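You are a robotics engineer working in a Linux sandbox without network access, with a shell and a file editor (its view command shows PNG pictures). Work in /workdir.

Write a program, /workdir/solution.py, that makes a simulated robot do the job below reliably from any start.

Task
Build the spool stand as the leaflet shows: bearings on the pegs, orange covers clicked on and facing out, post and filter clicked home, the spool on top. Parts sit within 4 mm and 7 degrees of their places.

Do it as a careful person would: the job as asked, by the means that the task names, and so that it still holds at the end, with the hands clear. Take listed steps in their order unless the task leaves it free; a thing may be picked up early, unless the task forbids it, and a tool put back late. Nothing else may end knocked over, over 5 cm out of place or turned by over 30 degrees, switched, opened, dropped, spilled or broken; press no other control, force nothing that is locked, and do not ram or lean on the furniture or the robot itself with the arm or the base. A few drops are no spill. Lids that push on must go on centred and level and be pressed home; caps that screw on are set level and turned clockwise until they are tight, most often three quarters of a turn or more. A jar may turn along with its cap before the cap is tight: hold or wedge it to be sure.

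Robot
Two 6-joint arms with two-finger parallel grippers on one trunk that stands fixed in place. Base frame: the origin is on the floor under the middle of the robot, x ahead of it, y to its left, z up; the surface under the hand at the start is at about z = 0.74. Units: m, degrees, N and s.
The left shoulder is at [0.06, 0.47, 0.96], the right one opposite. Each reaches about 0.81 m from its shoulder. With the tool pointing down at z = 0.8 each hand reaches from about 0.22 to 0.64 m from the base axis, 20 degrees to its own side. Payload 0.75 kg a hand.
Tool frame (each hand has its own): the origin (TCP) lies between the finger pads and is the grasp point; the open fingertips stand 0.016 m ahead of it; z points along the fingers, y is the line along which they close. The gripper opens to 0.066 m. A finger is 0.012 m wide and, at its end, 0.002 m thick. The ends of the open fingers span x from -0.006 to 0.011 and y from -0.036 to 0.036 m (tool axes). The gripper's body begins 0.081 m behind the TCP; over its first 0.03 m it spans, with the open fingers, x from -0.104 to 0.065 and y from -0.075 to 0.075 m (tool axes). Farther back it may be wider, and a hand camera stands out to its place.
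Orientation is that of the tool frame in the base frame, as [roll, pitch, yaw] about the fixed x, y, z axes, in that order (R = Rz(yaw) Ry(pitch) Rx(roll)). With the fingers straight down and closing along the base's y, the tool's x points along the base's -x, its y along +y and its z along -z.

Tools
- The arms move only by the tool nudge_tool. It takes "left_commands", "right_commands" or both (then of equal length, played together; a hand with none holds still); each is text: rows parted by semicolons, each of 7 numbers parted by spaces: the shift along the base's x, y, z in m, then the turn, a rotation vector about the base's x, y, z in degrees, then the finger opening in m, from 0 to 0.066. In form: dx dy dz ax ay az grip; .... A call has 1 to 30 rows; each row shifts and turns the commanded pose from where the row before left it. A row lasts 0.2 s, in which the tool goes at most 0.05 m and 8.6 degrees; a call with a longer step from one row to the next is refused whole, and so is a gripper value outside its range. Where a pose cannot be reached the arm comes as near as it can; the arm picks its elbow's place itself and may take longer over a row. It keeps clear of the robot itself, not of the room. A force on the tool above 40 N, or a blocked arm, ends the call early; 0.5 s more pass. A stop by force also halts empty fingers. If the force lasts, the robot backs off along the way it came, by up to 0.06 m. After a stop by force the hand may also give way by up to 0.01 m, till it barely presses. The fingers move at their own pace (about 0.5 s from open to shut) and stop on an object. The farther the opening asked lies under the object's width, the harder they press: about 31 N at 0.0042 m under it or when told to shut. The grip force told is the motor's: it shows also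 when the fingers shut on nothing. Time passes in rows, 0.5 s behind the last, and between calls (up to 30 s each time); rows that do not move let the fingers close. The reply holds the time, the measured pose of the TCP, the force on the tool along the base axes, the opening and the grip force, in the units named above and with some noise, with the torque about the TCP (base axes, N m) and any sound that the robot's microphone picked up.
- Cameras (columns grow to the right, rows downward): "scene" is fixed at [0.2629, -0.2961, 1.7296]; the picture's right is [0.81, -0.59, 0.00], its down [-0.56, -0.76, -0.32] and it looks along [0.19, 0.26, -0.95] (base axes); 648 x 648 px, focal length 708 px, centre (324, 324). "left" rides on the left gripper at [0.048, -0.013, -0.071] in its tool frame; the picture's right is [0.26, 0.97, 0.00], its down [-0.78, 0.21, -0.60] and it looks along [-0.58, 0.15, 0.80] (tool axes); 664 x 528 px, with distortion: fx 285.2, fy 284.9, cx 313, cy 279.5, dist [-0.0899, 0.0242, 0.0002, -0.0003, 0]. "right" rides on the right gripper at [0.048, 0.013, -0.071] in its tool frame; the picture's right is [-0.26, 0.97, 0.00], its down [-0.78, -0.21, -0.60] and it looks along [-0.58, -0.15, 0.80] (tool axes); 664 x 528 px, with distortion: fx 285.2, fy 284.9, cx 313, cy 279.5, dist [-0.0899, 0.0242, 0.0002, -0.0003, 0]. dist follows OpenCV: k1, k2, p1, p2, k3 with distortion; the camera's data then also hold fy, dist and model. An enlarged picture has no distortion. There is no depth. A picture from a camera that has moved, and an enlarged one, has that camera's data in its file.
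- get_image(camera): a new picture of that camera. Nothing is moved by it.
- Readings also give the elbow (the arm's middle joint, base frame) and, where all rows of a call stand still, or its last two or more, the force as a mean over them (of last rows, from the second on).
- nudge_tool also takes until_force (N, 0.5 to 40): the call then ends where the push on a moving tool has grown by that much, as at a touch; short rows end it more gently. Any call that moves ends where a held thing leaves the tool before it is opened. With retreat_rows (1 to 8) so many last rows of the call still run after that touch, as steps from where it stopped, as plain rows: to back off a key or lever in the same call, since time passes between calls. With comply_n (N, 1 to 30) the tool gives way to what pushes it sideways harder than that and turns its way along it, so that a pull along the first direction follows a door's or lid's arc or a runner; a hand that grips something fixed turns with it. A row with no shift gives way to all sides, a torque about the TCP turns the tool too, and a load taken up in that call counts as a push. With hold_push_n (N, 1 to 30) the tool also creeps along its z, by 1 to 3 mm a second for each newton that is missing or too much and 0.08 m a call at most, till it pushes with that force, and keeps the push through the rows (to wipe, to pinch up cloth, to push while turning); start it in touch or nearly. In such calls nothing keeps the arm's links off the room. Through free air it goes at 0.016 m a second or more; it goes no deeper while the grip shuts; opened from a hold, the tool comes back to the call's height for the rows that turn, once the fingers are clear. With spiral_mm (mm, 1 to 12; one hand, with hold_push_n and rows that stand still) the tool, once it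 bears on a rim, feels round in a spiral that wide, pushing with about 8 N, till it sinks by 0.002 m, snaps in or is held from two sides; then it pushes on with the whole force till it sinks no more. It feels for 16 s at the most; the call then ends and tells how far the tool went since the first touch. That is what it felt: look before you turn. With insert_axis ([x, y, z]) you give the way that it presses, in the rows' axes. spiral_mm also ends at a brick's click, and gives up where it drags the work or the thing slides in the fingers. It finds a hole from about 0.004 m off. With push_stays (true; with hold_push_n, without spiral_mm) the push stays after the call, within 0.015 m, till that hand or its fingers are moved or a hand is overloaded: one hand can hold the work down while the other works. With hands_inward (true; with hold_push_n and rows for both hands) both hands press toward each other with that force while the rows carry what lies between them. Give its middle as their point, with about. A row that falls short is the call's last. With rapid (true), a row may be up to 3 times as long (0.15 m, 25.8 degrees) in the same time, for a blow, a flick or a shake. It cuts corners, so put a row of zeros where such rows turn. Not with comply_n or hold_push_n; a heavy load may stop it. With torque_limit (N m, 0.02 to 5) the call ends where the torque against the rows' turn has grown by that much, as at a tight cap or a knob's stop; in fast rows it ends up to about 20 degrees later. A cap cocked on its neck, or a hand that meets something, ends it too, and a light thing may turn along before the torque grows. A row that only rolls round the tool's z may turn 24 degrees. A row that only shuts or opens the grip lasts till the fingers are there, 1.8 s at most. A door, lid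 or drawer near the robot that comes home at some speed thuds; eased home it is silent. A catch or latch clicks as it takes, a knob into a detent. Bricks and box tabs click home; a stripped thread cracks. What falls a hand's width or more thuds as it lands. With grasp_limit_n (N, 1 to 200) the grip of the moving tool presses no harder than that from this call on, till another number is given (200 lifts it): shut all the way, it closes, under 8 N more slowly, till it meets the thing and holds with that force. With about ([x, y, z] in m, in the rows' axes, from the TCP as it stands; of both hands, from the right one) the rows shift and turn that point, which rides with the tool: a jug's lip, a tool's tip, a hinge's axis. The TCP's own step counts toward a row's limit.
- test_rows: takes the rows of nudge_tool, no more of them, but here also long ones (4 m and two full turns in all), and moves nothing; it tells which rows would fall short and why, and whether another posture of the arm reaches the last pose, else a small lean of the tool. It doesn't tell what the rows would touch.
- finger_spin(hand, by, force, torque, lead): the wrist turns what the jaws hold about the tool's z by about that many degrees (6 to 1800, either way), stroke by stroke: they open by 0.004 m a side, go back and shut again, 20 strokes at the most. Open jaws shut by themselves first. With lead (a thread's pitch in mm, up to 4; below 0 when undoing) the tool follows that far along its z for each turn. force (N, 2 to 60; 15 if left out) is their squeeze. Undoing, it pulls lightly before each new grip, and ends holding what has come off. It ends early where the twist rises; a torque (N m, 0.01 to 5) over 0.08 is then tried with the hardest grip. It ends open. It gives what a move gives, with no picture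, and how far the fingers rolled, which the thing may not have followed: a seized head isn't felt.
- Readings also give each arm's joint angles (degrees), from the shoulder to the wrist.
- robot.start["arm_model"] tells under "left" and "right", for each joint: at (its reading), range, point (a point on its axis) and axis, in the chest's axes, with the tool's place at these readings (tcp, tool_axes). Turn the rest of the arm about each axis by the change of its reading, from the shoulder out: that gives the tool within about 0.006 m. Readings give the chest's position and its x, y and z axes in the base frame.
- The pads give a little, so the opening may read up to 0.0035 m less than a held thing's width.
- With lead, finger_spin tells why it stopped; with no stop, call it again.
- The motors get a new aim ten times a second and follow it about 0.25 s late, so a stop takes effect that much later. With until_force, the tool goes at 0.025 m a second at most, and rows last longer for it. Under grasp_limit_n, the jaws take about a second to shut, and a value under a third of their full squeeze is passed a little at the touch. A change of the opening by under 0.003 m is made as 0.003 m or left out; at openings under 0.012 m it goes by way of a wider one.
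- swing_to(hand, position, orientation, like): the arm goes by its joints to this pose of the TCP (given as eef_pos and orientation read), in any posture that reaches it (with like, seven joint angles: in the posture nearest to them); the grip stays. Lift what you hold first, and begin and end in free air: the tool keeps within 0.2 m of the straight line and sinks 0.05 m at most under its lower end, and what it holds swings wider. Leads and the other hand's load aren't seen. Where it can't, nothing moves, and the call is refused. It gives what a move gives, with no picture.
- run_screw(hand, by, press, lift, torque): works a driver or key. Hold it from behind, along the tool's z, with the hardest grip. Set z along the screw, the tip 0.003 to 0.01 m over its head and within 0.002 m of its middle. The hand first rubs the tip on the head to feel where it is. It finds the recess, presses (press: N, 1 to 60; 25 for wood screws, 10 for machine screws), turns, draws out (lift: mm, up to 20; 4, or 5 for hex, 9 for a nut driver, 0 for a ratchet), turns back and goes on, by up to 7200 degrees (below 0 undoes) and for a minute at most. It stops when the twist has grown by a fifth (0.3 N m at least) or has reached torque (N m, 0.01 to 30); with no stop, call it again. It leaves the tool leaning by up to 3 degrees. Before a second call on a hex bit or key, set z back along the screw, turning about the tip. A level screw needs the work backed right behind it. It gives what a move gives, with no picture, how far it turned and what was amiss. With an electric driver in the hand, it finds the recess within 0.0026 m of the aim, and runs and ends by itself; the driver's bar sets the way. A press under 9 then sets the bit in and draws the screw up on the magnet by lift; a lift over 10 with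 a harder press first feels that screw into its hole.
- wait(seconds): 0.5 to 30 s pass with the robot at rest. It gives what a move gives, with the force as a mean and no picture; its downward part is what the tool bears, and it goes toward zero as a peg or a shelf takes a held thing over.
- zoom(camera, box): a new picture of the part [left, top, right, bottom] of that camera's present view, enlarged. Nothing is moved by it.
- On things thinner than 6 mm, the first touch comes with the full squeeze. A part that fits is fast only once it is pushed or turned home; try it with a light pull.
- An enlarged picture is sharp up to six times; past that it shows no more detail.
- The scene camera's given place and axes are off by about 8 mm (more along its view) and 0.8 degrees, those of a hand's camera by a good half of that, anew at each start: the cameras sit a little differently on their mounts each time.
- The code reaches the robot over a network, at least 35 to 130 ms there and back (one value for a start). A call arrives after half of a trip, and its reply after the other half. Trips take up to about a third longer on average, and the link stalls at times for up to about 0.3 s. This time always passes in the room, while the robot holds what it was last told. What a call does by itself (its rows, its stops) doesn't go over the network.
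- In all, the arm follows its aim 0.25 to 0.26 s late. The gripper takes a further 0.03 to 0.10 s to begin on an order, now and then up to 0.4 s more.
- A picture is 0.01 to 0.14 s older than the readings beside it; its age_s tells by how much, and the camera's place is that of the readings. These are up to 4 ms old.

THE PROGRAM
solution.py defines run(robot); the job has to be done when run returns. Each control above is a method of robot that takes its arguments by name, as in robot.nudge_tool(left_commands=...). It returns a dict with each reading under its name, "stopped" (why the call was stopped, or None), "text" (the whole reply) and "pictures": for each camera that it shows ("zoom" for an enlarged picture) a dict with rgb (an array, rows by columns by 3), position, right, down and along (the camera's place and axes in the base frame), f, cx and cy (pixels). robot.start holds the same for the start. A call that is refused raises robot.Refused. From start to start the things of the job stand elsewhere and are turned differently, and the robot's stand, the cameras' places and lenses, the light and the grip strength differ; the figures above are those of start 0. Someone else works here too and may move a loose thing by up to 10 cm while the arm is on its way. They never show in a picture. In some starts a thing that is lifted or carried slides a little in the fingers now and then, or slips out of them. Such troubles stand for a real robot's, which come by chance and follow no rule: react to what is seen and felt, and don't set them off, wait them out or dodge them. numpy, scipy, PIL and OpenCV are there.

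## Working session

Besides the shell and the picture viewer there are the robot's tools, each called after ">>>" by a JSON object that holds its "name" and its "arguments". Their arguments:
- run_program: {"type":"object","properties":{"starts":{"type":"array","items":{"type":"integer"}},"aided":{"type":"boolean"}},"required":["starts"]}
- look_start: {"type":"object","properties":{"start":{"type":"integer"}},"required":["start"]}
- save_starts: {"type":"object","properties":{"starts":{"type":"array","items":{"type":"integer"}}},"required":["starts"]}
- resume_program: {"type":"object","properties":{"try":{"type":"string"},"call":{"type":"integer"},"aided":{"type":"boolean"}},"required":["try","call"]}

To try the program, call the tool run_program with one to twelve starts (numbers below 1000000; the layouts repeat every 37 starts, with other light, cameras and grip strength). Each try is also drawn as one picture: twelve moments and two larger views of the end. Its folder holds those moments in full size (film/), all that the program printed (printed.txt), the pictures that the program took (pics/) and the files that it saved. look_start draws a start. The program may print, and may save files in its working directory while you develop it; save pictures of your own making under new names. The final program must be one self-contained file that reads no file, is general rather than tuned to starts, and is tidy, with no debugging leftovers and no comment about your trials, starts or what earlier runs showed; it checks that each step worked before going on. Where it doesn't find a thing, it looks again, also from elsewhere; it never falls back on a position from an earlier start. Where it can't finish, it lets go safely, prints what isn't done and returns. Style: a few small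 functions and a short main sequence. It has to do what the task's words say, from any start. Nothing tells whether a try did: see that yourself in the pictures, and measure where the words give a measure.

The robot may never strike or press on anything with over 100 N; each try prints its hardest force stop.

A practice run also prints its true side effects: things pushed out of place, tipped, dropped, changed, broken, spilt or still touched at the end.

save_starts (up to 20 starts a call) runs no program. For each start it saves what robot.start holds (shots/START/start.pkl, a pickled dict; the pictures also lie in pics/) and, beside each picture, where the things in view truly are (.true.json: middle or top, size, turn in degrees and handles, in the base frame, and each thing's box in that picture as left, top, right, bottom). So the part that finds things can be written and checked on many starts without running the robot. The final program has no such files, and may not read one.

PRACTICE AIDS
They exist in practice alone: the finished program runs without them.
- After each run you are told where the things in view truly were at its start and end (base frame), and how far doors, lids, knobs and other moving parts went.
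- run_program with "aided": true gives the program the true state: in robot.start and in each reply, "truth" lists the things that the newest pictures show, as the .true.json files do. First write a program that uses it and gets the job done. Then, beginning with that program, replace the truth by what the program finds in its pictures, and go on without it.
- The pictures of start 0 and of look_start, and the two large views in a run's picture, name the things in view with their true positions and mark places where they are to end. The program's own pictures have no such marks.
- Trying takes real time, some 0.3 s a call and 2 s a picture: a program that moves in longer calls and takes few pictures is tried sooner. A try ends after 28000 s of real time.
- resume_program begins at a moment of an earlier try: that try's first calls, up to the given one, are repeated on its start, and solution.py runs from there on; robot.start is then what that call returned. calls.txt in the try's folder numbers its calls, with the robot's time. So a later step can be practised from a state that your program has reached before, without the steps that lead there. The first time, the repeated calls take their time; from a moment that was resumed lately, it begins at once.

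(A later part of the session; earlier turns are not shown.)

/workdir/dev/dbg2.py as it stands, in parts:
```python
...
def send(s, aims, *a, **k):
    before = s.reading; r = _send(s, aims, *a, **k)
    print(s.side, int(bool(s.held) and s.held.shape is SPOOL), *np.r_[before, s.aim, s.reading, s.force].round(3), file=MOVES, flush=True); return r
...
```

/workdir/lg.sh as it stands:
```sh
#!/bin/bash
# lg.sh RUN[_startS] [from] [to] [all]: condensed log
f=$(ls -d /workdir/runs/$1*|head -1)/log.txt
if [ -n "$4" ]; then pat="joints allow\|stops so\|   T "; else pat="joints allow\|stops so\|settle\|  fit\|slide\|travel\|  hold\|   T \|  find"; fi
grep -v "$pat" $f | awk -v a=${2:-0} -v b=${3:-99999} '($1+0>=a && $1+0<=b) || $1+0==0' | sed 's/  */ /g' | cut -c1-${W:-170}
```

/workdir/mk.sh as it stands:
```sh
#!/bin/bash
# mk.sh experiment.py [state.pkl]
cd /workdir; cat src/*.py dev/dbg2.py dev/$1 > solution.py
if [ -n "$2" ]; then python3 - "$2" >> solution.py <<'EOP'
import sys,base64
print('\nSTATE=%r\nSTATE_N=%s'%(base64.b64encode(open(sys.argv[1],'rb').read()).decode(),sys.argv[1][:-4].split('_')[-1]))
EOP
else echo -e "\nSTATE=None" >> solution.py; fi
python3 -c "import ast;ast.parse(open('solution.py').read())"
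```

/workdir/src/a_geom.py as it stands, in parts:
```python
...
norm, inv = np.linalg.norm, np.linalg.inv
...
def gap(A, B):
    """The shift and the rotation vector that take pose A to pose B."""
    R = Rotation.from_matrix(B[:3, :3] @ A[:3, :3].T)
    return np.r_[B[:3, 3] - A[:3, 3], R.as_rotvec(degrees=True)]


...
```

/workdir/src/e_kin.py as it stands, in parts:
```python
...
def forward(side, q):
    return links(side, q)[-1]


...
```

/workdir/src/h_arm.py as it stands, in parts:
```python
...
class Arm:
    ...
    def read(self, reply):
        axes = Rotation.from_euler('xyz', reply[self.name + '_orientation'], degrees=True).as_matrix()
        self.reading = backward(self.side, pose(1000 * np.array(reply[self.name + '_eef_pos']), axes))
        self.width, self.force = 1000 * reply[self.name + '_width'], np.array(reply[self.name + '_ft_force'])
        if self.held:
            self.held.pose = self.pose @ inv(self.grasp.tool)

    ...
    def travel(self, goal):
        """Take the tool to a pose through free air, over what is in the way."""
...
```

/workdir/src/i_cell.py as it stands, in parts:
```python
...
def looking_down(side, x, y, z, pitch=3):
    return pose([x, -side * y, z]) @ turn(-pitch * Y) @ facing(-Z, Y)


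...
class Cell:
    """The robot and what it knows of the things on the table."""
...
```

```bash
cd /workdir && cp -r src old/src_d && W=200 ./lg.sh 029_start2 873 1175 all | grep -v "  fit\|  hold" | tail -n 130
```

```text
1032 264 MISS [ 0.4 -0.1 2. 0.2 -0.1 -0.1] tilt 0 0
1033 264 slide right [ 595.9 -225.9 806.8] miss [ 1.1 0.7 7.9 0.2 -0.5 0.1] F [-3.4 -1.5 11.8]
1035 265 fit f220 bas 0.84 fra 0.60 fra 0.53 bea 0.38 cov 0.96 bea 0.38 cov 0.67 pos 0.83 fin 0.81 fra[-0.7 0.1 1.5 2.4 0.2 -0.2] fra[-0. 0.1 0.9 2.5 -0.5 0.3] pos[ 0.2 -0.1 -0.1 0.1 2. 0.3]
1035 265 MISS [0.4 0.1 2. 1.5 0.1 0.2] tilt 1 0
1036 265 slide right [ 595.7 -225.9 802.6] miss [ 3.2 -0. 11.3 0.4 -1. -0.4] F [-4.9 -2.7 16.7]
1038 266 fit f221 bas 0.81 fra 0.65 fra 0.51 bea 0.30 cov 0.96 bea 0.29 cov 0.62 pos 0.79 fin 0.81 fra[-0.7 0.2 1.5 2.3 0.1 -0.1] fra[-0. 0.2 0.8 2.4 -0.5 0.4] pos[ 0.2 -0.1 -0.5 0.1 5. -0. ]
1038 266 MISS [ 0.5 0.5 1.9 4.1 -0.2 -0.2] tilt 4 0
1039 266 slide right [ 595.4 -226.2 797.9] miss [ 4.9 0.2 15.2 -0.1 -1.3 -0. ] F [-8.8 -3.2 18. ]
1041 267 fit f222 bas 0.82 fra 0.66 fra 0.48 bea 0.37 cov 0.95 bea 0.17 cov 0.55 pos 0.76 fin 0.82 bas[-1. -1.6 0. -0. 0. 0.3] fra[-0.5 0.3 1.4 2.6 0. 0. ] fra[-0. 0.2 0.9 2.5 -0.4 0. ] pos[ 0.4 -0. -
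1041 267 MISS [ 0.4 0.4 1.9 4. 0.3 -0.2] tilt 4 0
1042 267 slide right [ 596.6 -226.6 793. ] miss [ 7.2 1.7 19.3 0.1 -1.9 0. ] F [-8.5 -4.4 20.1]
1044 268 fit f223 bas 0.89 fra 0.62 fra 0.52 bea 0.30 cov 0.92 cov 0.50 pos 0.68 fin 0.80 bas[-0.5 -4. 0. -0. 0. 0.8] fra[-0.4 0.1 1.2 2.6 0.3 -0.1] fra[-0.1 0.3 0.9 2.7 -0.2 -0. ] pos[ 0.5 0.2 -0.4 -
1044 268 MISS [ 0.4 0.3 1.8 3.8 0.2 -0.2] tilt 4 0
1045 268 slide right [ 600.1 -225.5 788.2] miss [ 8.7 2.1 22.5 0.3 -2.4 0.2] F [-9.7 -5.1 20.7]
1047 269 fit f224 bas 0.21 fra 0.40 fra 0.60 bea 0.38 cov 0.71 cov 0.38 pos 0.66 fin 0.76 bas[ 5.1 -2.5 0. 0. 0. -1.7] fra[-2.3 -0.1 -1.5 2.6 -0.4 1.6] pos[ 0.1 -0.1 -0.5 0.3 6.4 -0.4] R[ 0.9 0.3 1.5 
1047 269 MISS [-0.6 -4.2 -0. 3.8 -0.5 0.8] tilt 4 0
1047 269 TROUBLE the post does not snap in < press < place
1048 269 slide right [ 601.7 -222.7 831.2] miss [1.1 2.7 0.7 0.4 0.1 0.1] F [11.3 6.5 -8.7]
1049 269 grip left 66 66.1 F [-14.4 6.3 1.6]
1050 269 grip left 66 66.1 F [-13.9 7.1 1.5]
1051 269 slide left [ 586.5 92.7 1008.6] miss [ 0.2 1.6 -6. 0.2 0.8 -0. ] F [15.6 -7.1 -4.8]
1052 269 grip right 0 21.0 F [11.9 6.3 -7.7]
1053 269 slide right [ 602.8 -220.1 871.9] miss [-0.7 -0.9 -2.4 0.1 -0.2 -0.2] F [-1. 0. -8.4]
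1054 269 fit f225 pos 0.73 pos[ 0.1 0.3 -1.2 1.1 -3. -1.1]
1054 269 hold right at [-0.5 0.4 53. ] z [ 0. -0.8 -0.5] y [1. 0. 0.] w 22 tw 0
1055 269 travel left [ 290. 400. 1040.] miss [ 0.4 0.1 -3.3 -0.1 -0.1 0.3] q [ 18. -24. 118. -1. 83. 18.]
1057 269 travel right [ 290. -400. 1040.] miss [-0.2 -1.5 -2.8 0. 0.2 0.1] q [ 17. -24. 118. -1. 83. 17.]
1058 269 travel left [ 330. 130. 1020.] miss [ 0.8 -0.9 -0.9 0.4 0.2 -0.3] q [53. 14. 79. -2. 85. 53.]
1060 269 travel left [420. 110. 980.] miss [-1.8 0.1 -0.2 -0.2 -0.1 -0.1] q [ 54. 18. 86. -28. 60. 65.]
1062 270 travel left [ 400. 320. 1060.] miss [ 2.9 -2.6 1. -0.2 -0.4 0.3] q [ 32. -14. 110. -18. 59. 39.]
1064 270 travel left [ 310. 340. 1000.] miss [-0. -0.1 -0.9 -0.2 0.3 -0.3] q [ 28. -15. 118. -1. 75. 28.]
1066 270 travel left [ 290. 400. 1040.] miss [-4.6 3.5 -2.2 -0.1 0. 0.1] q [ 17. -25. 119. -1. 83. 17.]
1067 270 travel right [ 330. -130. 1020.] miss [-0.9 1.3 -1.5 -0.6 0.3 0.6] q [53. 14. 79. -2. 85. 52.]
1069 270 travel right [ 420. -110. 980.] miss [ 0.8 -1.7 0.8 0.5 -0.1 -0.5] q [ 54. 18. 86. -28. 60. 65.]
1071 270 travel right [ 400. -320. 1060.] miss [ 0. -0.9 3.6 0.4 -0.2 0.3] q [ 32. -15. 110. -17. 59. 37.]
1073 270 travel right [ 310. -340. 1000.] miss [-1. 1.7 -0. -0.5 -0.1 0.2] q [ 29. -15. 118. -2. 75. 29.]
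1075 270 travel right [ 290. -400. 1040.] miss [ 1.6 0.5 -1.9 0. 0.4 -0.1] q [ 18. -24. 118. -1. 83. 18.]
1075 279 offsets [-0.3 -0. 0. -1.6 0.4 -1.4] [-0. -0.3 0. 1. -1.4 -1.9]
1075 279 SURVEY base[ 533. -232. 759.] choc[ 580. -395. 750.] spoo[ 583. -395. 817.] leaf[ 842. -130. 872.] rack[432. 46. 746.] filt[ 401. -516. 750.] hold[ 345. -357. 750.] post[ 277. -399. 1027.]
1075 281 route post 6.5 1 at [-0.5 0.4 53. ] z [ 0. -0.8 -0.5] y [1. 0. 0.] w 22 tw 0 => at [ 0. -0.9 14.4] z [ 0. -0.3 1. ] y [-1. 0. 0.] w 22 tw 0
1076 281 travel right [399.8 11.7 883.8] miss [-2. -1.4 2.1 0.1 -0.6 0.2] q [43. 34. 91. 74. 37. 79.]
1077 281 travel left [397.4 87.4 927.6] miss [ 1.5 -0.3 4.8 -0.1 -0.1 0. ] q [ 33. 20. 105. 72. 45. 74.]
1079 282 fit f226 pos 0.83 pos[-0.8 -0.4 1.7 0.2 3.6 0.3] L[ 2.5 -0.1 -0.1 -0.6 -0.9 -0.7] R[-0.8 -0.1 2.4 -0.4 -1.5 -0.9]
1080 282 slide left [397.7 65.9 908.6] miss [ 1. -1. 0.6 0.2 0.1 -0.1] F [-7.3 5.8 2.2]
1083 282 settle left True miss [ 0. -0.4 0.1 0.3 0.1 -0.5] F [ 2.5 -2.9 -1.1]
1085 282 fit f227 pos 0.86
1086 282 slide left [397.8 48.5 896. ] miss [-0.6 -0.6 1.1 -0. 0.1 -0.2] F [-6.5 5.9 3.2]
1088 282 settle left True miss [ 0.4 0.4 -0.3 0.5 -0.2 -0.1] F [ 2.7 -2.3 -2.7]
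1090 282 fit f228 pos 0.84 fin 0.93 fin 0.94 L[-0.8 -0.1 0.2 0.4 0.3 0.8]
1091 282 settle left True miss [-0.5 -0.2 -0.1 -0.2 -0.6 0.4] F [-2. 0.1 -1.6]
1092 282 grip left 0 21.0 F [ 6.3 -2.7 -0.4]
1093 282 grip right 34.0 33.9 F [ 3.9 3. -0.5]
1094 282 slide right [397.4 -23.7 913.2] miss [ 4.1 -0.8 -1.6 -0.2 0.2 -0.5] F [ 9.7 9.6 -5.9]
1095 282 travel right [ 290. -400. 1040.] miss [-1.7 -1.2 -1. -0.1 0.1 -0.2] q [ 18. -25. 118. -1. 84. 18.]
1096 283 fit f229 pos 0.72
1096 283 hold left at [ 0.3 -0.5 14.3] z [ 0. -0.3 1. ] y [-1. 0. 0.] w 22 tw 0
1096 283 route post 3.7 -1 at [ 0.3 -0.5 14.3] z [ 0. -0.3 1. ] y [-1. 0. 0.] w 22 tw 0 => at [-0. -0.9 60.6] z [-0. -0.3 -1. ] y [ 1. -0. 0.] w 22 tw 0
1097 283 travel left [400.2 53.2 890.4] miss [ 1.2 0. -2.1 0.3 -0.1 0. ] q [ 33. 34. 106. 107. 57. 39.]
1098 283 travel right [401.1 -41.6 899.7] miss [ 0.1 1.1 2.5 -0.3 -0.2 -0. ] q [ 35. 34. 105. 107. 56. 41.]
1100 283 fit f230 pos 0.83 pos[ 1.4 0.2 3.8 -0.8 -5.4 0. ] R[-2.6 -0.2 -1. 0.3 1.8 0. ] L[ 1.7 -0.2 -2.1 -0.2 2.4 0.2]
1101 283 slide right [400.5 -16.8 893.2] miss [-1.1 0.3 -0.7 0.1 0.1 0.1] F [-7.1 -7.5 4. ]
1102 283 settle right True miss [ 0.3 0.6 0.5 0.5 -0.1 -0.3] F [-0.3 -1.6 -0.4]
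1104 283 fit f231 pos 0.84 pos[-0. 0.2 0.3 -1. 0.1 -0.4]
1105 283 slide right [401.2 3.9 888.6] miss [ 0.8 1.7 0.4 0.2 -0. 0.3] F [-9.5 -7.5 3.5]
1106 283 settle right True miss [ 0.6 0.1 -0.2 0.1 0.1 0.7] F [-3.4 -1.6 -1.4]
1108 284 fit f232 pos 0.67 fin 0.60 fin 0.75 pos[-0.1 0. -4.5 -0.7 2.5 -0.1] R[ 1.3 0.3 1.5 -0. -0.2 0.3] L[-0.6 0.3 1.9 0.1 -0.4 0.3]
1111 284 settle right False miss [ 1.3 0.3 -0.4 1.9 0.2 0.2] F [ 1.5 0.2 -2.2]
1112 284 grip right 0 21.0 F [ 0.5 0.1 -0.1]
1113 284 grip left 34 33.9 F [ 0.6 -0.8 2.5]
1114 284 slide left [402.2 96.6 899.5] miss [-0.9 1. 1.6 -0.3 0.1 0.3] F [ 8.5 -5.5 -7.8]
1115 284 travel left [ 290. 400. 1040.] miss [-0.8 0.9 -1.5 0.2 0.1 0.3] q [ 18. -24. 118. -1. 83. 18.]
1116 284 fit f233 pos 0.60 pos[-1.9 -0.4 -1. -0.4 0.3 0.8]
1116 284 hold right at [ 0.5 0.8 59.1] z [-0. -0.3 -1. ] y [ 1. 0. -0.] w 22 tw 0
1116 284 route post 0.8 1 at [ 0.5 0.8 59.1] z [-0. -0.3 -1. ] y [ 1. 0. -0.] w 22 tw 0 => None
1118 284 travel right [ 605. -222. 882.4] miss [ 0.5 -0.5 0.1 -0.2 -0.2 -0.3] q [26. 45. 56. -6. 65. 20.]
1119 285 fit f234 bas 0.97 fra 0.77 fra 0.50 bea 0.38 cov 0.80 bea 0.47 cov 0.88 pos 0.67 bas[-0.4 0.8 0. -0. 0. 0.5] fra[-0.1 0.2 1.2 1.8 0.3 -0.2] fra[-0.4 0.3 1.1 1.8 -0.3 0.3] pos[ 0.8 -0.5 3.1 0.
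1120 285 travel left [606.4 60.5 999.6] miss [ 1. -0.1 5. 0. -0.5 -0. ] q [22. 51. 55. 95. 59. 70.]
1121 285 slide right [ 604.5 -221.7 838.6] miss [-1.7 2. 1.1 0.3 -0.3 0.1] F [-5.6 -1.8 2.5]
1122 285 fit f235 bas 0.81 fra 0.55 fra 0.90 bea 0.10 bea 0.00 cov 0.97 bea 0.21 bea 0.67 cov 0.81 fra[ 0.1 0.3 1.6 2.3 0.2 -0.4] fra[-0. 0.5 0.8 2.1 0.2 0.4] L[ 6.2 4. 2.6 -0.6 0.1 0.2]
1124 286 fit f236 bas 0.94 fra 0.55 fra 0.82 bea 0.79 cov 0.92 pos 0.70 bea 0.14 cov 0.96 fin 0.92 bas[-0.9 0. 0. -0. -0. 0.7] fra[ 0.1 0.2 1.2 2.4 -0.1 0.2] fra[-0.4 0.2 1.4 2. -0.3 -0.1] pos[ 0.3 0.
1124 286 MISS [ 4. 4.6 24.8 1. -0.6 0.5] tilt 1 0
1125 286 slide right [ 605.4 -221.8 831.6] miss [-0.7 1.4 0.4 0.1 0. 0.2] F [2.6 3. 3.6]
1128 286 settle right True miss [-0.2 0.7 -0.2 0.1 0. -0.1] F [-3.8 -2.1 -2.2]
1130 287 fit f237 bas 0.92 fra 0.80 bea 0.74 cov 0.92 pos 0.67 fra 0.70 bea 0.18 cov 0.96 fin 0.93 fra[-0.1 0.3 1. 2.6 -0.1 0.2] fra[-0.3 0.4 1.3 2. -0.2 -0.3] L[-1.1 -0.1 0.1 0.1 0.1 -0.2]
1130 287 MISS [ 0.6 0.2 17.4 0.1 -0.2 -0. ] tilt 0 0
1132 287 settle right False miss [-1.2 -0.4 -1.8 -0. 0.4 0.1] F [ 6.7 3.9 -5.6]
1134 288 fit f238 bas 0.92 fra 0.77 bea 0.78 cov 0.92 pos 0.68 fra 0.70 bea 0.14 cov 0.96 fin 0.94 fra[-0.1 0.3 0.9 2.6 -0.1 0.3] fra[-0.2 0.4 1.3 2. -0.2 -0.4]
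1134 288 MISS [-0. 0.8 12.9 0.5 -0.1 0.1] tilt 0 0
1136 288 settle right True miss [ 0.1 0.1 -1.4 -0.1 0.4 0. ] F [15.3 7.3 -5.5]
1138 289 fit f239 bas 0.91 fra 0.77 bea 0.77 cov 0.93 pos 0.68 fra 0.71 bea 0.09 cov 0.96 fin 0.94 fra[-0.1 0.2 1. 2.7 -0.1 0.3] fra[-0.2 0.4 1.3 2. -0.2 -0.3]
1138 289 MISS [-0. -0.1 9. 0.4 0.1 -0.1] tilt 0 0
1140 289 settle right True miss [-0.1 -0.1 0.5 -0.2 0.5 -0.1] F [-14.1 -6.4 2. ]
1142 290 fit f240 bas 0.91 fra 0.77 bea 0.77 cov 0.92 pos 0.69 fra 0.70 bea 0.09 cov 0.96 fin 0.94 fra[-0.1 0.2 0.9 2.7 -0.1 0.3] fra[-0.2 0.4 1.3 2. -0.2 -0.4]
1142 290 MISS [-0.2 0.4 6.8 0.6 0.1 -0.1] tilt 1 0
1143 290 slide right [ 605. -221.5 820.7] miss [-0.1 -0.2 -1.2 -0.2 0.3 -0.1] F [20.8 10.6 -4.8]
1145 291 fit f241 bas 0.92 fra 0.76 bea 0.77 cov 0.92 pos 0.67 fra 0.68 bea 0.09 cov 0.96 fin 0.94 fra[-0.1 0.2 0.9 2.7 -0.1 0.3] fra[-0.2 0.4 1.3 2. -0.3 -0.4]
1145 291 MISS [-0.2 0.3 5.1 0.3 0.1 -0.1] tilt 0 0
1146 291 slide right [ 604.9 -221.6 816.7] miss [ 0. -0.2 -0. -0.1 -0.3 0. ] F [12.7 6.9 7.6]
1148 292 fit f242 bas 0.89 fra 0.66 fra 0.75 bea 0.81 cov 0.85 pos 0.65 bea 0.09 cov 0.96 fin 0.94 fra[-0.3 0.4 1.2 2.7 0. 0.2] fra[-0.2 0.3 1.3 2. -0.3 -0.4] pos[ 0.8 0. 3.3 -0.1 -0.1 0.7]
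1148 292 MISS [-0.2 -0.2 -1.6 -0.5 0.1 0. ] tilt 1 0
1149 292 slide right [ 605.2 -221.7 816.1] miss [-0.4 -0.4 0.9 0.2 -0.2 0.2] F [-17.1 -8. 1.1]
1151 293 fit f243 bas 0.91 fra 0.65 fra 0.74 bea 0.78 cov 0.86 pos 0.64 bea 0.09 cov 0.96 fin 0.94 fra[-0.1 0.1 0.9 2.7 -0.1 0.3] fra[-0.2 0.3 1.3 2. -0.3 -0.4]
1151 293 MISS [-0.1 0.3 -1.3 -0.1 -0.2 0.2] tilt 0 0
1152 293 slide right [ 605. -221.6 812.2] miss [ 0.6 0.3 4.3 0.2 -0.2 -0.1] F [-12.3 -6.6 5.9]
1154 294 fit f244 bas 0.92 fra 0.67 fra 0.74 bea 0.78 cov 0.88 pos 0.65 bea 0.14 cov 0.96 fin 0.94 fra[-0.2 0.1 0.9 2.7 -0.1 0.3] fra[-0.2 0.3 1.3 2. -0.3 -0.4]
1154 294 MISS [ 0.2 -0.2 -1.6 0. 0.1 -0.2] tilt 0 0
1155 294 slide right [ 605.5 -221.5 808.2] miss [ 1.4 0.7 8. 0.2 -0.5 -0.1] F [-1.8 0.2 13.8]
1157 295 fit f245 bas 0.91 fra 0.67 fra 0.76 bea 0.81 cov 0.89 pos 0.62 bea 0.09 cov 0.96 fin 0.93 fra[-0.2 0.2 1. 2.7 -0.1 0.3] fra[-0.2 0.3 1.3 2. -0.3 -0.4] pos[-0.2 -0.1 -0.6 0.1 2.4 0.6]
1157 295 MISS [ 0.4 0.3 -1.4 1.8 -0.1 -0. ] tilt 2 0
1158 295 slide right [ 605.3 -221.5 803.7] miss [ 1.9 0.7 12.5 0.4 -0.8 0.1] F [7.2 3.5 7.7]
1160 296 fit f246 bas 0.89 fra 0.68 fra 0.75 bea 0.82 cov 0.85 pos 0.62 bea 0.09 cov 0.96 fin 0.65 fra[-0.2 0.1 1.1 2.7 -0. 0.1] fra[-0.1 0.3 1. 2. -0.3 -0.2] pos[0.7 0.1 0.2 0.5 3.5 0.4]
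1160 296 MISS [ 0.5 0.6 -2.1 2.9 0.4 -0. ] tilt 3 0
1161 296 slide right [ 605.3 -221.7 800.2] miss [ 2.6 0.9 15.3 0.4 -1. -0.1] F [ 4.3 2.1 10.2]
1163 297 fit f247 bas 0.88 fra 0.64 fra 0.74 bea 0.81 cov 0.78 pos 0.79 bea 0.05 cov 0.96 fin 0.84 fra[-0.3 0.4 1.4 2.7 0. 0.1] fra[-0.1 0.3 1.1 1.9 -0.2 -0.1] pos[-1.9 0. -3.8 0.7 5. 0.1]
1163 297 MISS [ 0.6 0.6 2. 3.8 -0.1 0.1] tilt 4 0
1164 297 > heard: snap
1164 297 slide right [ 604.6 -221.9 791.7] miss [ 6.2 1.5 22.2 0.4 -1.8 0.1] F [-7.8 -2.8 26.1]
1166 299 fit f248 bas 0.82 fra 0.61 fra 0.63 bea 0.34 cov 0.96 bea 0.62 cov 0.73 pos 0.82 fin 0.83 bas[ 0.4 -5.8 -0. 0. 0. 0. ] fra[-0.4 0.6 1. 2.6 0.4 0. ] fra[ 0.3 0.5 1.6 1.8 -0. -0.3] pos[ 0.4 -0.
1166 299 MISS [ 0.3 0.2 0.9 1.6 -0.1 -0. ] tilt 2 0
1167 299 slide right [ 611.3 -220.3 814. ] miss [-0.3 0.3 0.1 -0.2 -0.1 0.2] F [ 5. 1.6 -3.2]
1168 299 grip right 30 30.0 F [2.3 1.5 0.9]
1169 299 slide right [ 589.5 -223.9 853.4] miss [-0.2 -0. -1.6 0.2 -0.3 -0.1] F [14.8 7.1 -6. ]
1171 300 fit f249 bas 0.86 fra 0.67 fra 0.76 bea 0.37 cov 0.96 bea 0.79 cov 0.93 pos 0.93 fin 0.80 fra[ 0.1 0.2 1.1 2.4 0.3 -0.1] fra[-0.1 0.1 1.4 2.1 -0.1 -0.1] pos[-0.1 -0.2 -0.1 -1.6 -0.3 0. ]
1171 300 MISS [ 0.3 0.2 0.9 -0.1 -0.2 0.2] tilt 0 0
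1171 300 DONE 8 post
1171 305 route filter 8.7 1 at [-13. 0. 20.] z [1. 0. 0.] y [ 0. -1. 0.] w 25 tw 0 => at [ 0. 7.4 -4.6] z [-0. -0.3 1. ] y [ 1. -0. 0.] w 22 tw 0
1172 305 travel left [ 290. 400. 1040.] miss [-0.4 -1.9 -5.1 -0. -0.1 0.2] q [ 18. -24. 119. -1. 82. 18.]
1173 305 travel right [ 400.3 -513.3 813.4] miss [ 0.4 -2.2 -1.3 0.1 0.5 0.3] q [ -8. 16. 121. 0. 43. 57.]
1174 305 fit f250 fil 0.92
1175 305 slide right [ 400. -513.2 785.4] miss [-1.2 -0.3 -0.9 0.1 -0. -0.4] F [ 0.8 -0.9 4.1]
```

```bash
cd /workdir && ls runs/029_start2 | grep -v "^f[0-9]\|^obs\|^true" | head -60; head -c 1500 runs/029_start2/calls.txt; echo; tail -n 3 runs/029_start2/moves.txt; ls v
```

```text
calls.txt
film
film.png
log.txt
moves.txt
pics
printed.txt
solution.py
state_done0_87.pkl
state_done1_215.pkl
state_done2_325.pkl
state_done3_437.pkl
state_done4_521.pkl
state_done5_648.pkl
state_done6_770.pkl
state_done7_873.pkl
state_done8_1171.pkl
state_held0_54.pkl
state_held1_183.pkl
state_held2_250.pkl
state_held3_364.pkl
state_held4_471.pkl
state_held5_557.pkl
state_held6_684.pkl
state_held7_827.pkl
state_held8_1116.pkl
state_held8_889.pkl
state_held8_973.pkl
state_held9_1232.pkl
state_in0_80.pkl
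state_in1_208.pkl
state_in2_291.pkl
state_in3_393.pkl
state_in4_503.pkl
state_in5_608.pkl
state_in6_728.pkl
state_in7_856.pkl
state_in8_1023.pkl
state_in8_1142.pkl
state_in8_922.pkl
state_in9_1258.pkl
state_stop_1282.pkl
state_survey_1075.pkl
state_survey_126.pkl
state_survey_20.pkl
state_survey_973.pkl
sur_0_20.pkl
sur_327_973.pkl
sur_376_1075.pkl
sur_38_126.pkl
1 3.9 s nudge_tool
2 6.6 s nudge_tool
3 9.7 s nudge_tool
4 9.8 s zoom
5 12.4 s nudge_tool
6 12.5 s zoom
7 15.4 s nudge_tool
8 15.5 s zoom
9 17.6 s nudge_tool
10 17.7 s zoom
11 19.8 s nudge_tool
12 22.9 s nudge_tool
13 23.1 s zoom
14 25.5 s nudge_tool
15 25.7 s zoom
16 28.6 s nudge_tool
17 28.7 s zoom
18 30.7 s nudge_tool
19 30.9 s zoom
20 32.9 s nudge_tool
21 66.7 s nudge_tool
22 66.9 s zoom
23 68.4 s nudge_tool
24 69.7 s nudge_tool
25 69.8 s zoom
26 71.1 s nudge_tool
27 72.3 s nudge_tool
28 73.7 s nudge_tool
29 73.9 s zoom
30 75.4 s nudge_tool
31 76.6 s nudge_tool
32 78.3 s nudge_tool
33 78.4 s zoom
34 85.4 s nudge_tool
35 86.8 s nudge_tool
36 90.6 s nudge_tool
37 90.7 s zoom
38 90.9 s zoom
39 92.7 s nudge_tool
40 94.0 s nudge_tool
41 95.2 s nudge_tool
42 96.5 s nudge_tool
43 96.6 s zoom
44 96.8 s zoom
45 98.3 s nudge_tool
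46 99.6 s nudge_tool
47 100.8 s nudge_tool
48 101.0 s zoom
49 101.1 s zoom
50 103.0 s nudge_tool
51 104.5 s nudge_tool
52 106.1 s nudge_tool
53 112.8 s nudge_tool
54 113.0 s zoom
55 116.8 s nudge_tool
56 117.0 s zoom
57 124.1 s nudge_tool
58 125.2 s nudge_tool
59 126.8 s nudge_tool
60 126.9 s zoom
61 127.2 s zoom
62 127.4 s zoom
63 129.2 s nudge_tool
64 129.4 s zoom
65 129.5 s zoom
66 131.3 s nudge_tool
67 132.5 s nudge_tool
68 132.7 s zoom
69 132.8 s zoom
70 134.6 s nudge_tool
71 135.9 s nudge_tool
72 136.0 s zoom
73 136.2 s zoom
74 138.0 s nudge_tool
75 138.2 s zoom
76 138.3 s zoom
77 140.2 s nudge_tool
78 141.4 s nudge_tool
79 141.6 s zoom
80 141.8 s zo
1 0 27.532 37.576 82.156 -20.623 29.992 34.461 27.782 38.284 83.101 -23.338 27.236 36.971 27.665 37.553 82.934 -23.33 27.964 36.656 -5.0 -1.3 18.3
1 0 27.665 37.553 82.934 -23.33 27.964 36.656 27.315 38.635 84.053 -25.862 24.351 38.805 27.426 37.358 84.317 -25.678 24.442 38.527 -6.5 -1.1 19.5
1 0 27.426 37.358 84.317 -25.678 24.442 38.527 28.025 39.079 85.307 -36.314 22.033 50.06 28.082 37.875 85.102 -35.992 21.892 48.998 -8.1 -2.4 21.1
a.png
cal.pkl
cal.py
cal2.py
cal3.py
cal4.pkl
cal4.py
cal5.py
cal6.py
cal7.py
cal8.py
det.py
det2.pkl
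det2.py
dims.py
doe.py
f.py
f000.jpg
f001.jpg
f002.jpg
f003.jpg
f004.jpg
f005.jpg
f006.jpg
f007.jpg
f013.jpg
f014.jpg
f015.jpg
f016.jpg
f017.jpg
f018.jpg
fing.pkl
fing.py
fing2.py
fr.py
fr2.py
g.py
g2.py
h.py
k.py
lay.py
lay2.py
lay3.py
leaf.png
leaf.py
log.txt
moves.txt
off.py
pc.py
plan.py
plan2.py
plan3.py
plan4.py
pose0.pkl
pose1.pkl
pose11.pkl
pose13.pkl
pose16.pkl
pose19.pkl
pose2.pkl
pose3.pkl
pose4.pkl
pose5.pkl
pose7.pkl
pose9.pkl
q.py
replay.py
resur.py
s1.py
s2.py
s3.py
s4.py
s5.py
sag.py
st.py
stiff.py
sur.py
surv2.py
t1.py
t2.py
t3.py
t4.py
t5.py
t6.py
t7.py
things0.pkl
things1.pkl
things11.pkl
things13.pkl
things16.pkl
things19.pkl
things2.pkl
things3.pkl
things4.pkl
things5.pkl
things7.pkl
things9.pkl
vw.py
```

```bash
cd /workdir && export OMP_NUM_THREADS=1 OPENBLAS_NUM_THREADS=1 && cat v/stiff.py | head -40; cat > v/stiff2.py <<'E'
import glob,sys
exec(''.join(open(f).read() for f in sorted(glob.glob('src/[a-e]*.py'))))
np.set_printoptions(suppress=True,precision=2,linewidth=200)
def jac(side,q):
    T=forward(side,q); J=np.array([gap(T,forward(side,q+0.01*e)) for e in np.eye(6)]).T/0.01
    return np.r_[J[:3]/1000*180/np.pi, J[3:]]   # per rad
A=[];B=[]
for f in glob.glob('runs/02[6-9]*/moves.txt'):
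    M=np.loadtxt(f,ndmin=2)
    if not len(M): continue
    for s in (1,-1):
        m=M[M[:,0]==s]
        for a,b in zip(m,m[1:]):
            if abs(b[14:20]-a[14:20]).max()>2.5: continue
            G=np.linalg.inv(jac(s,b[14:20]).T)[:3]
            d=np.radians((b[8:14]-b[14:20])-(a[8:14]-a[14:20]))
            A.append(G*d);B.append(b[20:23]-a[20:23])
A=np.vstack(A);B=np.concatenate(B);print(A.shape)
r=least_squares(lambda k:A@k-B,np.zeros(6),loss='cauchy',f_scale=1.5)
print(r.x,np.percentile(abs(A@r.x-B),[25,50,75,90]),np.percentile(abs(B),[25,50,75,90]))
E
python3 v/stiff2.py
```

```text
import sys,glob
for f in ('a_geom','e_kin'): exec(open(f'/workdir/src/{f}.py').read())
np.set_printoptions(suppress=True,precision=3,linewidth=170)
for side in (1,-1):
  A=[];b=[]
  for r in sys.argv[1:]:
    for row in np.loadtxt(glob.glob(f'/workdir/runs/{r}*/moves.txt')[0],ndmin=2):
        if row[0]!=side: continue
        aim,q,F=row[8:14],row[14:20],row[20:23]
        J=np.array([gap(forward(side,q),forward(side,q+.01*e)) for e in np.eye(6)])/.01  # per deg
        J=J*[1e-3,1e-3,1e-3,np.pi/180,np.pi/180,np.pi/180]/(np.pi/180)
        W=np.linalg.inv(J)
        d=np.radians(aim+sag(side,q)-q)
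        if np.linalg.cond(J)>60: continue
        A.append(np.c_[-(W*d)[:3],W[:3]]); b.append(F)
  A=np.vstack(A);b=np.concatenate(b);x=np.linalg.lstsq(A,b,rcond=None)[0]
  print(side,len(b)//3,'K',x[:6],'bias',x[6:],'rms',(A@x-b).std(),b.std())
(6540, 6)
[ -37.44 -148.77  -73.58   -1.36    3.75    8.96] [0.79 1.96 4.3  7.48] [ 0.9   2.65  6.2  10.3 ]
```

```bash
cd /workdir && cat > dev/k1.py <<'E'
def experiment(robot):
    cell = Cell(robot); rng = np.random.default_rng(1); out = []
    for arm in cell.arms:
        arm.travel(looking_down(arm.side, 450, 250, 950, 20))
        base = arm.aim.copy()
        for k in range(24):
            r = arm.send([base + rng.uniform(-1.5, 1.5, 6)], rest=3)
            out.append(np.r_[arm.side, arm.aim, arm.reading, r[arm.name + '_ft_force'], r[arm.name + '_moment']])
    np.savetxt('k.txt', out)
E
./mk.sh k1.py
```

```text
(no output)
```

>>> {"name": "run_program", "arguments": {"starts": [2,5], "aided": true}}

```text
start 2: the program ran to its end; ended at 75 s after 50 calls; force stops 0; side effects: none; picture: runs/030_start2/film.png
truly, at the start (base frame, m): stand base middle [0.514, -0.238, 0.756], turned 97.0 degrees; roller frame middle [0.574, -0.04, 0.75], turned 105.0 degrees; ball bearing middle [0.419, 0.12, 0.755], turned -86.0 degrees; ball bearing middle [0.423, 0.069, 0.755], turned -86.0 degrees; roller frame middle [0.461, 0.246, 0.75], turned -86.0 degrees; ball bearing middle [0.427, 0.017, 0.755], turned -86.0 degrees; ball bearing middle [0.431, -0.035, 0.755], turned -86.0 degrees; small spool middle [0.575, -0.397, 0.817], turned -18.0 degrees; frame cover middle [0.338, -0.242, 0.744], turned -30.0 degrees; frame cover middle [0.325, 0.073, 0.744], turned -92.0 degrees; guide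 post middle [0.34, -0.359, 0.78], turned -127.0 degrees; dust filter middle [0.394, -0.517, 0.751], turned 115.0 degrees; post holder middle [0.34, -0.359, 0.749], turned -127.0 degrees; spool chock middle [0.575, -0.397, 0.75], turned -108.0 degrees; bearing rack middle [0.425, 0.043, 0.748], turned -86.0 degrees
truly, at the end (base frame, m): stand base middle [0.514, -0.238, 0.756], turned 97.0 degrees; roller frame middle [0.574, -0.04, 0.75], turned 105.0 degrees; ball bearing middle [0.419, 0.12, 0.755], turned -86.0 degrees; ball bearing middle [0.423, 0.069, 0.755], turned -86.0 degrees; roller frame middle [0.461, 0.246, 0.75], turned -86.0 degrees; ball bearing middle [0.427, 0.017, 0.755], turned -86.0 degrees; ball bearing middle [0.431, -0.035, 0.755], turned -86.0 degrees; small spool middle [0.575, -0.397, 0.817], turned -18.0 degrees; frame cover middle [0.338, -0.242, 0.744], turned -30.0 degrees; frame cover middle [0.325, 0.073, 0.744], turned -92.0 degrees; guide post middle [0.34, -0.359, 0.78], turned -127.0 degrees; dust filter middle [0.394, -0.517, 0.751], turned 115.0 degrees; post holder middle [0.34, -0.359, 0.749], turned -127.0 degrees; spool chock middle [0.575, -0.397, 0.75], turned -108.0 degrees; red tape gun middle [0.464, 0.449, 0.769], turned 10.0 degrees; bearing rack middle [0.425, 0.043, 0.748], turned -86.0 degrees

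start 5: the program ran to its end; ended at 70 s after 50 calls; force stops 0; side effects: none; picture: runs/030_start5/film.png
truly, at the start (base frame, m): stand base middle [0.446, -0.138, 0.756], turned -82.0 degrees; roller frame middle [0.379, 0.032, 0.75], turned 50.0 degrees; ball bearing middle [0.525, 0.211, 0.755], turned -87.0 degrees; ball bearing middle [0.527, 0.159, 0.755], turned -87.0 degrees; roller frame middle [0.505, 0.332, 0.75], turned -69.0 degrees; ball bearing middle [0.53, 0.107, 0.755], turned -87.0 degrees; ball bearing middle [0.533, 0.055, 0.755], turned -87.0 degrees; small spool middle [0.46, -0.284, 0.817], turned -10.0 degrees; frame cover middle [0.285, -0.007, 0.744], turned 86.0 degrees; frame cover middle [0.304, 0.187, 0.744], turned -23.0 degrees; guide post middle [0.313, -0.287, 0.78], turned -87.0 degrees; dust filter middle [0.373, -0.431, 0.751], turned 101.0 degrees; bearing rack middle [0.529, 0.133, 0.748], turned -87.0 degrees; post holder middle [0.313, -0.287, 0.749], turned -87.0 degrees; spool chock middle [0.46, -0.284, 0.75], turned -100.0 degrees
truly, at the end (base frame, m): stand base middle [0.446, -0.138, 0.756], turned -82.0 degrees; roller frame middle [0.379, 0.032, 0.75], turned 50.0 degrees; ball bearing middle [0.525, 0.211, 0.755], turned -87.0 degrees; ball bearing middle [0.527, 0.159, 0.755], turned -87.0 degrees; roller frame middle [0.505, 0.332, 0.75], turned -69.0 degrees; ball bearing middle [0.53, 0.107, 0.755], turned -87.0 degrees; ball bearing middle [0.533, 0.055, 0.755], turned -87.0 degrees; small spool middle [0.46, -0.284, 0.817], turned -10.0 degrees; frame cover middle [0.285, -0.007, 0.744], turned 86.0 degrees; frame cover middle [0.304, 0.187, 0.744], turned -23.0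 degrees; guide post middle [0.313, -0.287, 0.78], turned -87.0 degrees; dust filter middle [0.373, -0.431, 0.751], turned 101.0 degrees; spool chock middle [0.46, -0.284, 0.75], turned -100.0 degrees; bearing rack middle [0.529, 0.133, 0.748], turned -87.0 degrees; post holder middle [0.313, -0.287, 0.749], turned -87.0 degrees; leaflet middle [0.758, -0.115, 0.873], turned -107.0 degrees
```

```bash
cd /workdir && export OMP_NUM_THREADS=1 OPENBLAS_NUM_THREADS=1 && cat > v/stiff3.py <<'E'
import glob,sys
exec(''.join(open(f).read() for f in sorted(glob.glob('src/[a-e]*.py'))))
np.set_printoptions(suppress=True,precision=2,linewidth=200)
def jac(side,q):
    T=forward(side,q); J=np.array([gap(T,forward(side,q+0.01*e)) for e in np.eye(6)]).T/0.01
    return np.r_[J[:3]/1000*180/np.pi, J[3:]]   # per rad
for f in sorted(glob.glob('runs/030*/k.txt')):
    M=np.loadtxt(f)
    for s in (1,-1):
        m=M[M[:,0]==s]
        tau=np.array([jac(s,r[7:13]).T@r[13:19] for r in m]); d=m[:,1:7]-m[:,7:13]
        out=[]
        for j in range(6):
            p=np.polyfit(d[:,j],tau[:,j],1); out.append((p[0],np.std(np.polyval(p,d[:,j])-tau[:,j]),np.std(tau[:,j]),np.std(d[:,j])))
        print(f,s);print(np.array(out).T)
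E
python3 v/stiff3.py
```

```text
runs/030_start2/k.txt 1
[[-0.82 -1.66 -4.66 -0.24 -1.04 -0.03]
 [ 0.37  1.18  1.47  0.19  1.46  0.07]
 [ 0.39  1.5   2.56  0.19  1.49  0.07]
 [ 0.17  0.55  0.45  0.2   0.27  0.26]]
runs/030_start2/k.txt -1
[[-0.38 -1.12 -2.61 -0.16 -2.36  0.06]
 [ 0.38  0.91  1.9   0.15  1.26  0.06]
 [ 0.38  1.14  2.18  0.15  1.45  0.06]
 [ 0.16  0.62  0.41  0.22  0.3   0.23]]
runs/030_start5/k.txt 1
[[-0.52 -1.46 -4.79 -0.08 -0.81 -0.03]
 [ 0.31  0.98  1.34  0.17  1.32  0.05]
 [ 0.33  1.36  2.23  0.17  1.34  0.05]
 [ 0.21  0.64  0.37  0.16  0.25  0.28]]
runs/030_start5/k.txt -1
[[-0.61 -1.54 -6.28 -0.36 -2.34  0.05]
 [ 0.34  0.95  1.43  0.17  1.32  0.05]
 [ 0.35  1.34  2.38  0.19  1.46  0.05]
 [ 0.14  0.61  0.3   0.24  0.27  0.25]]
```

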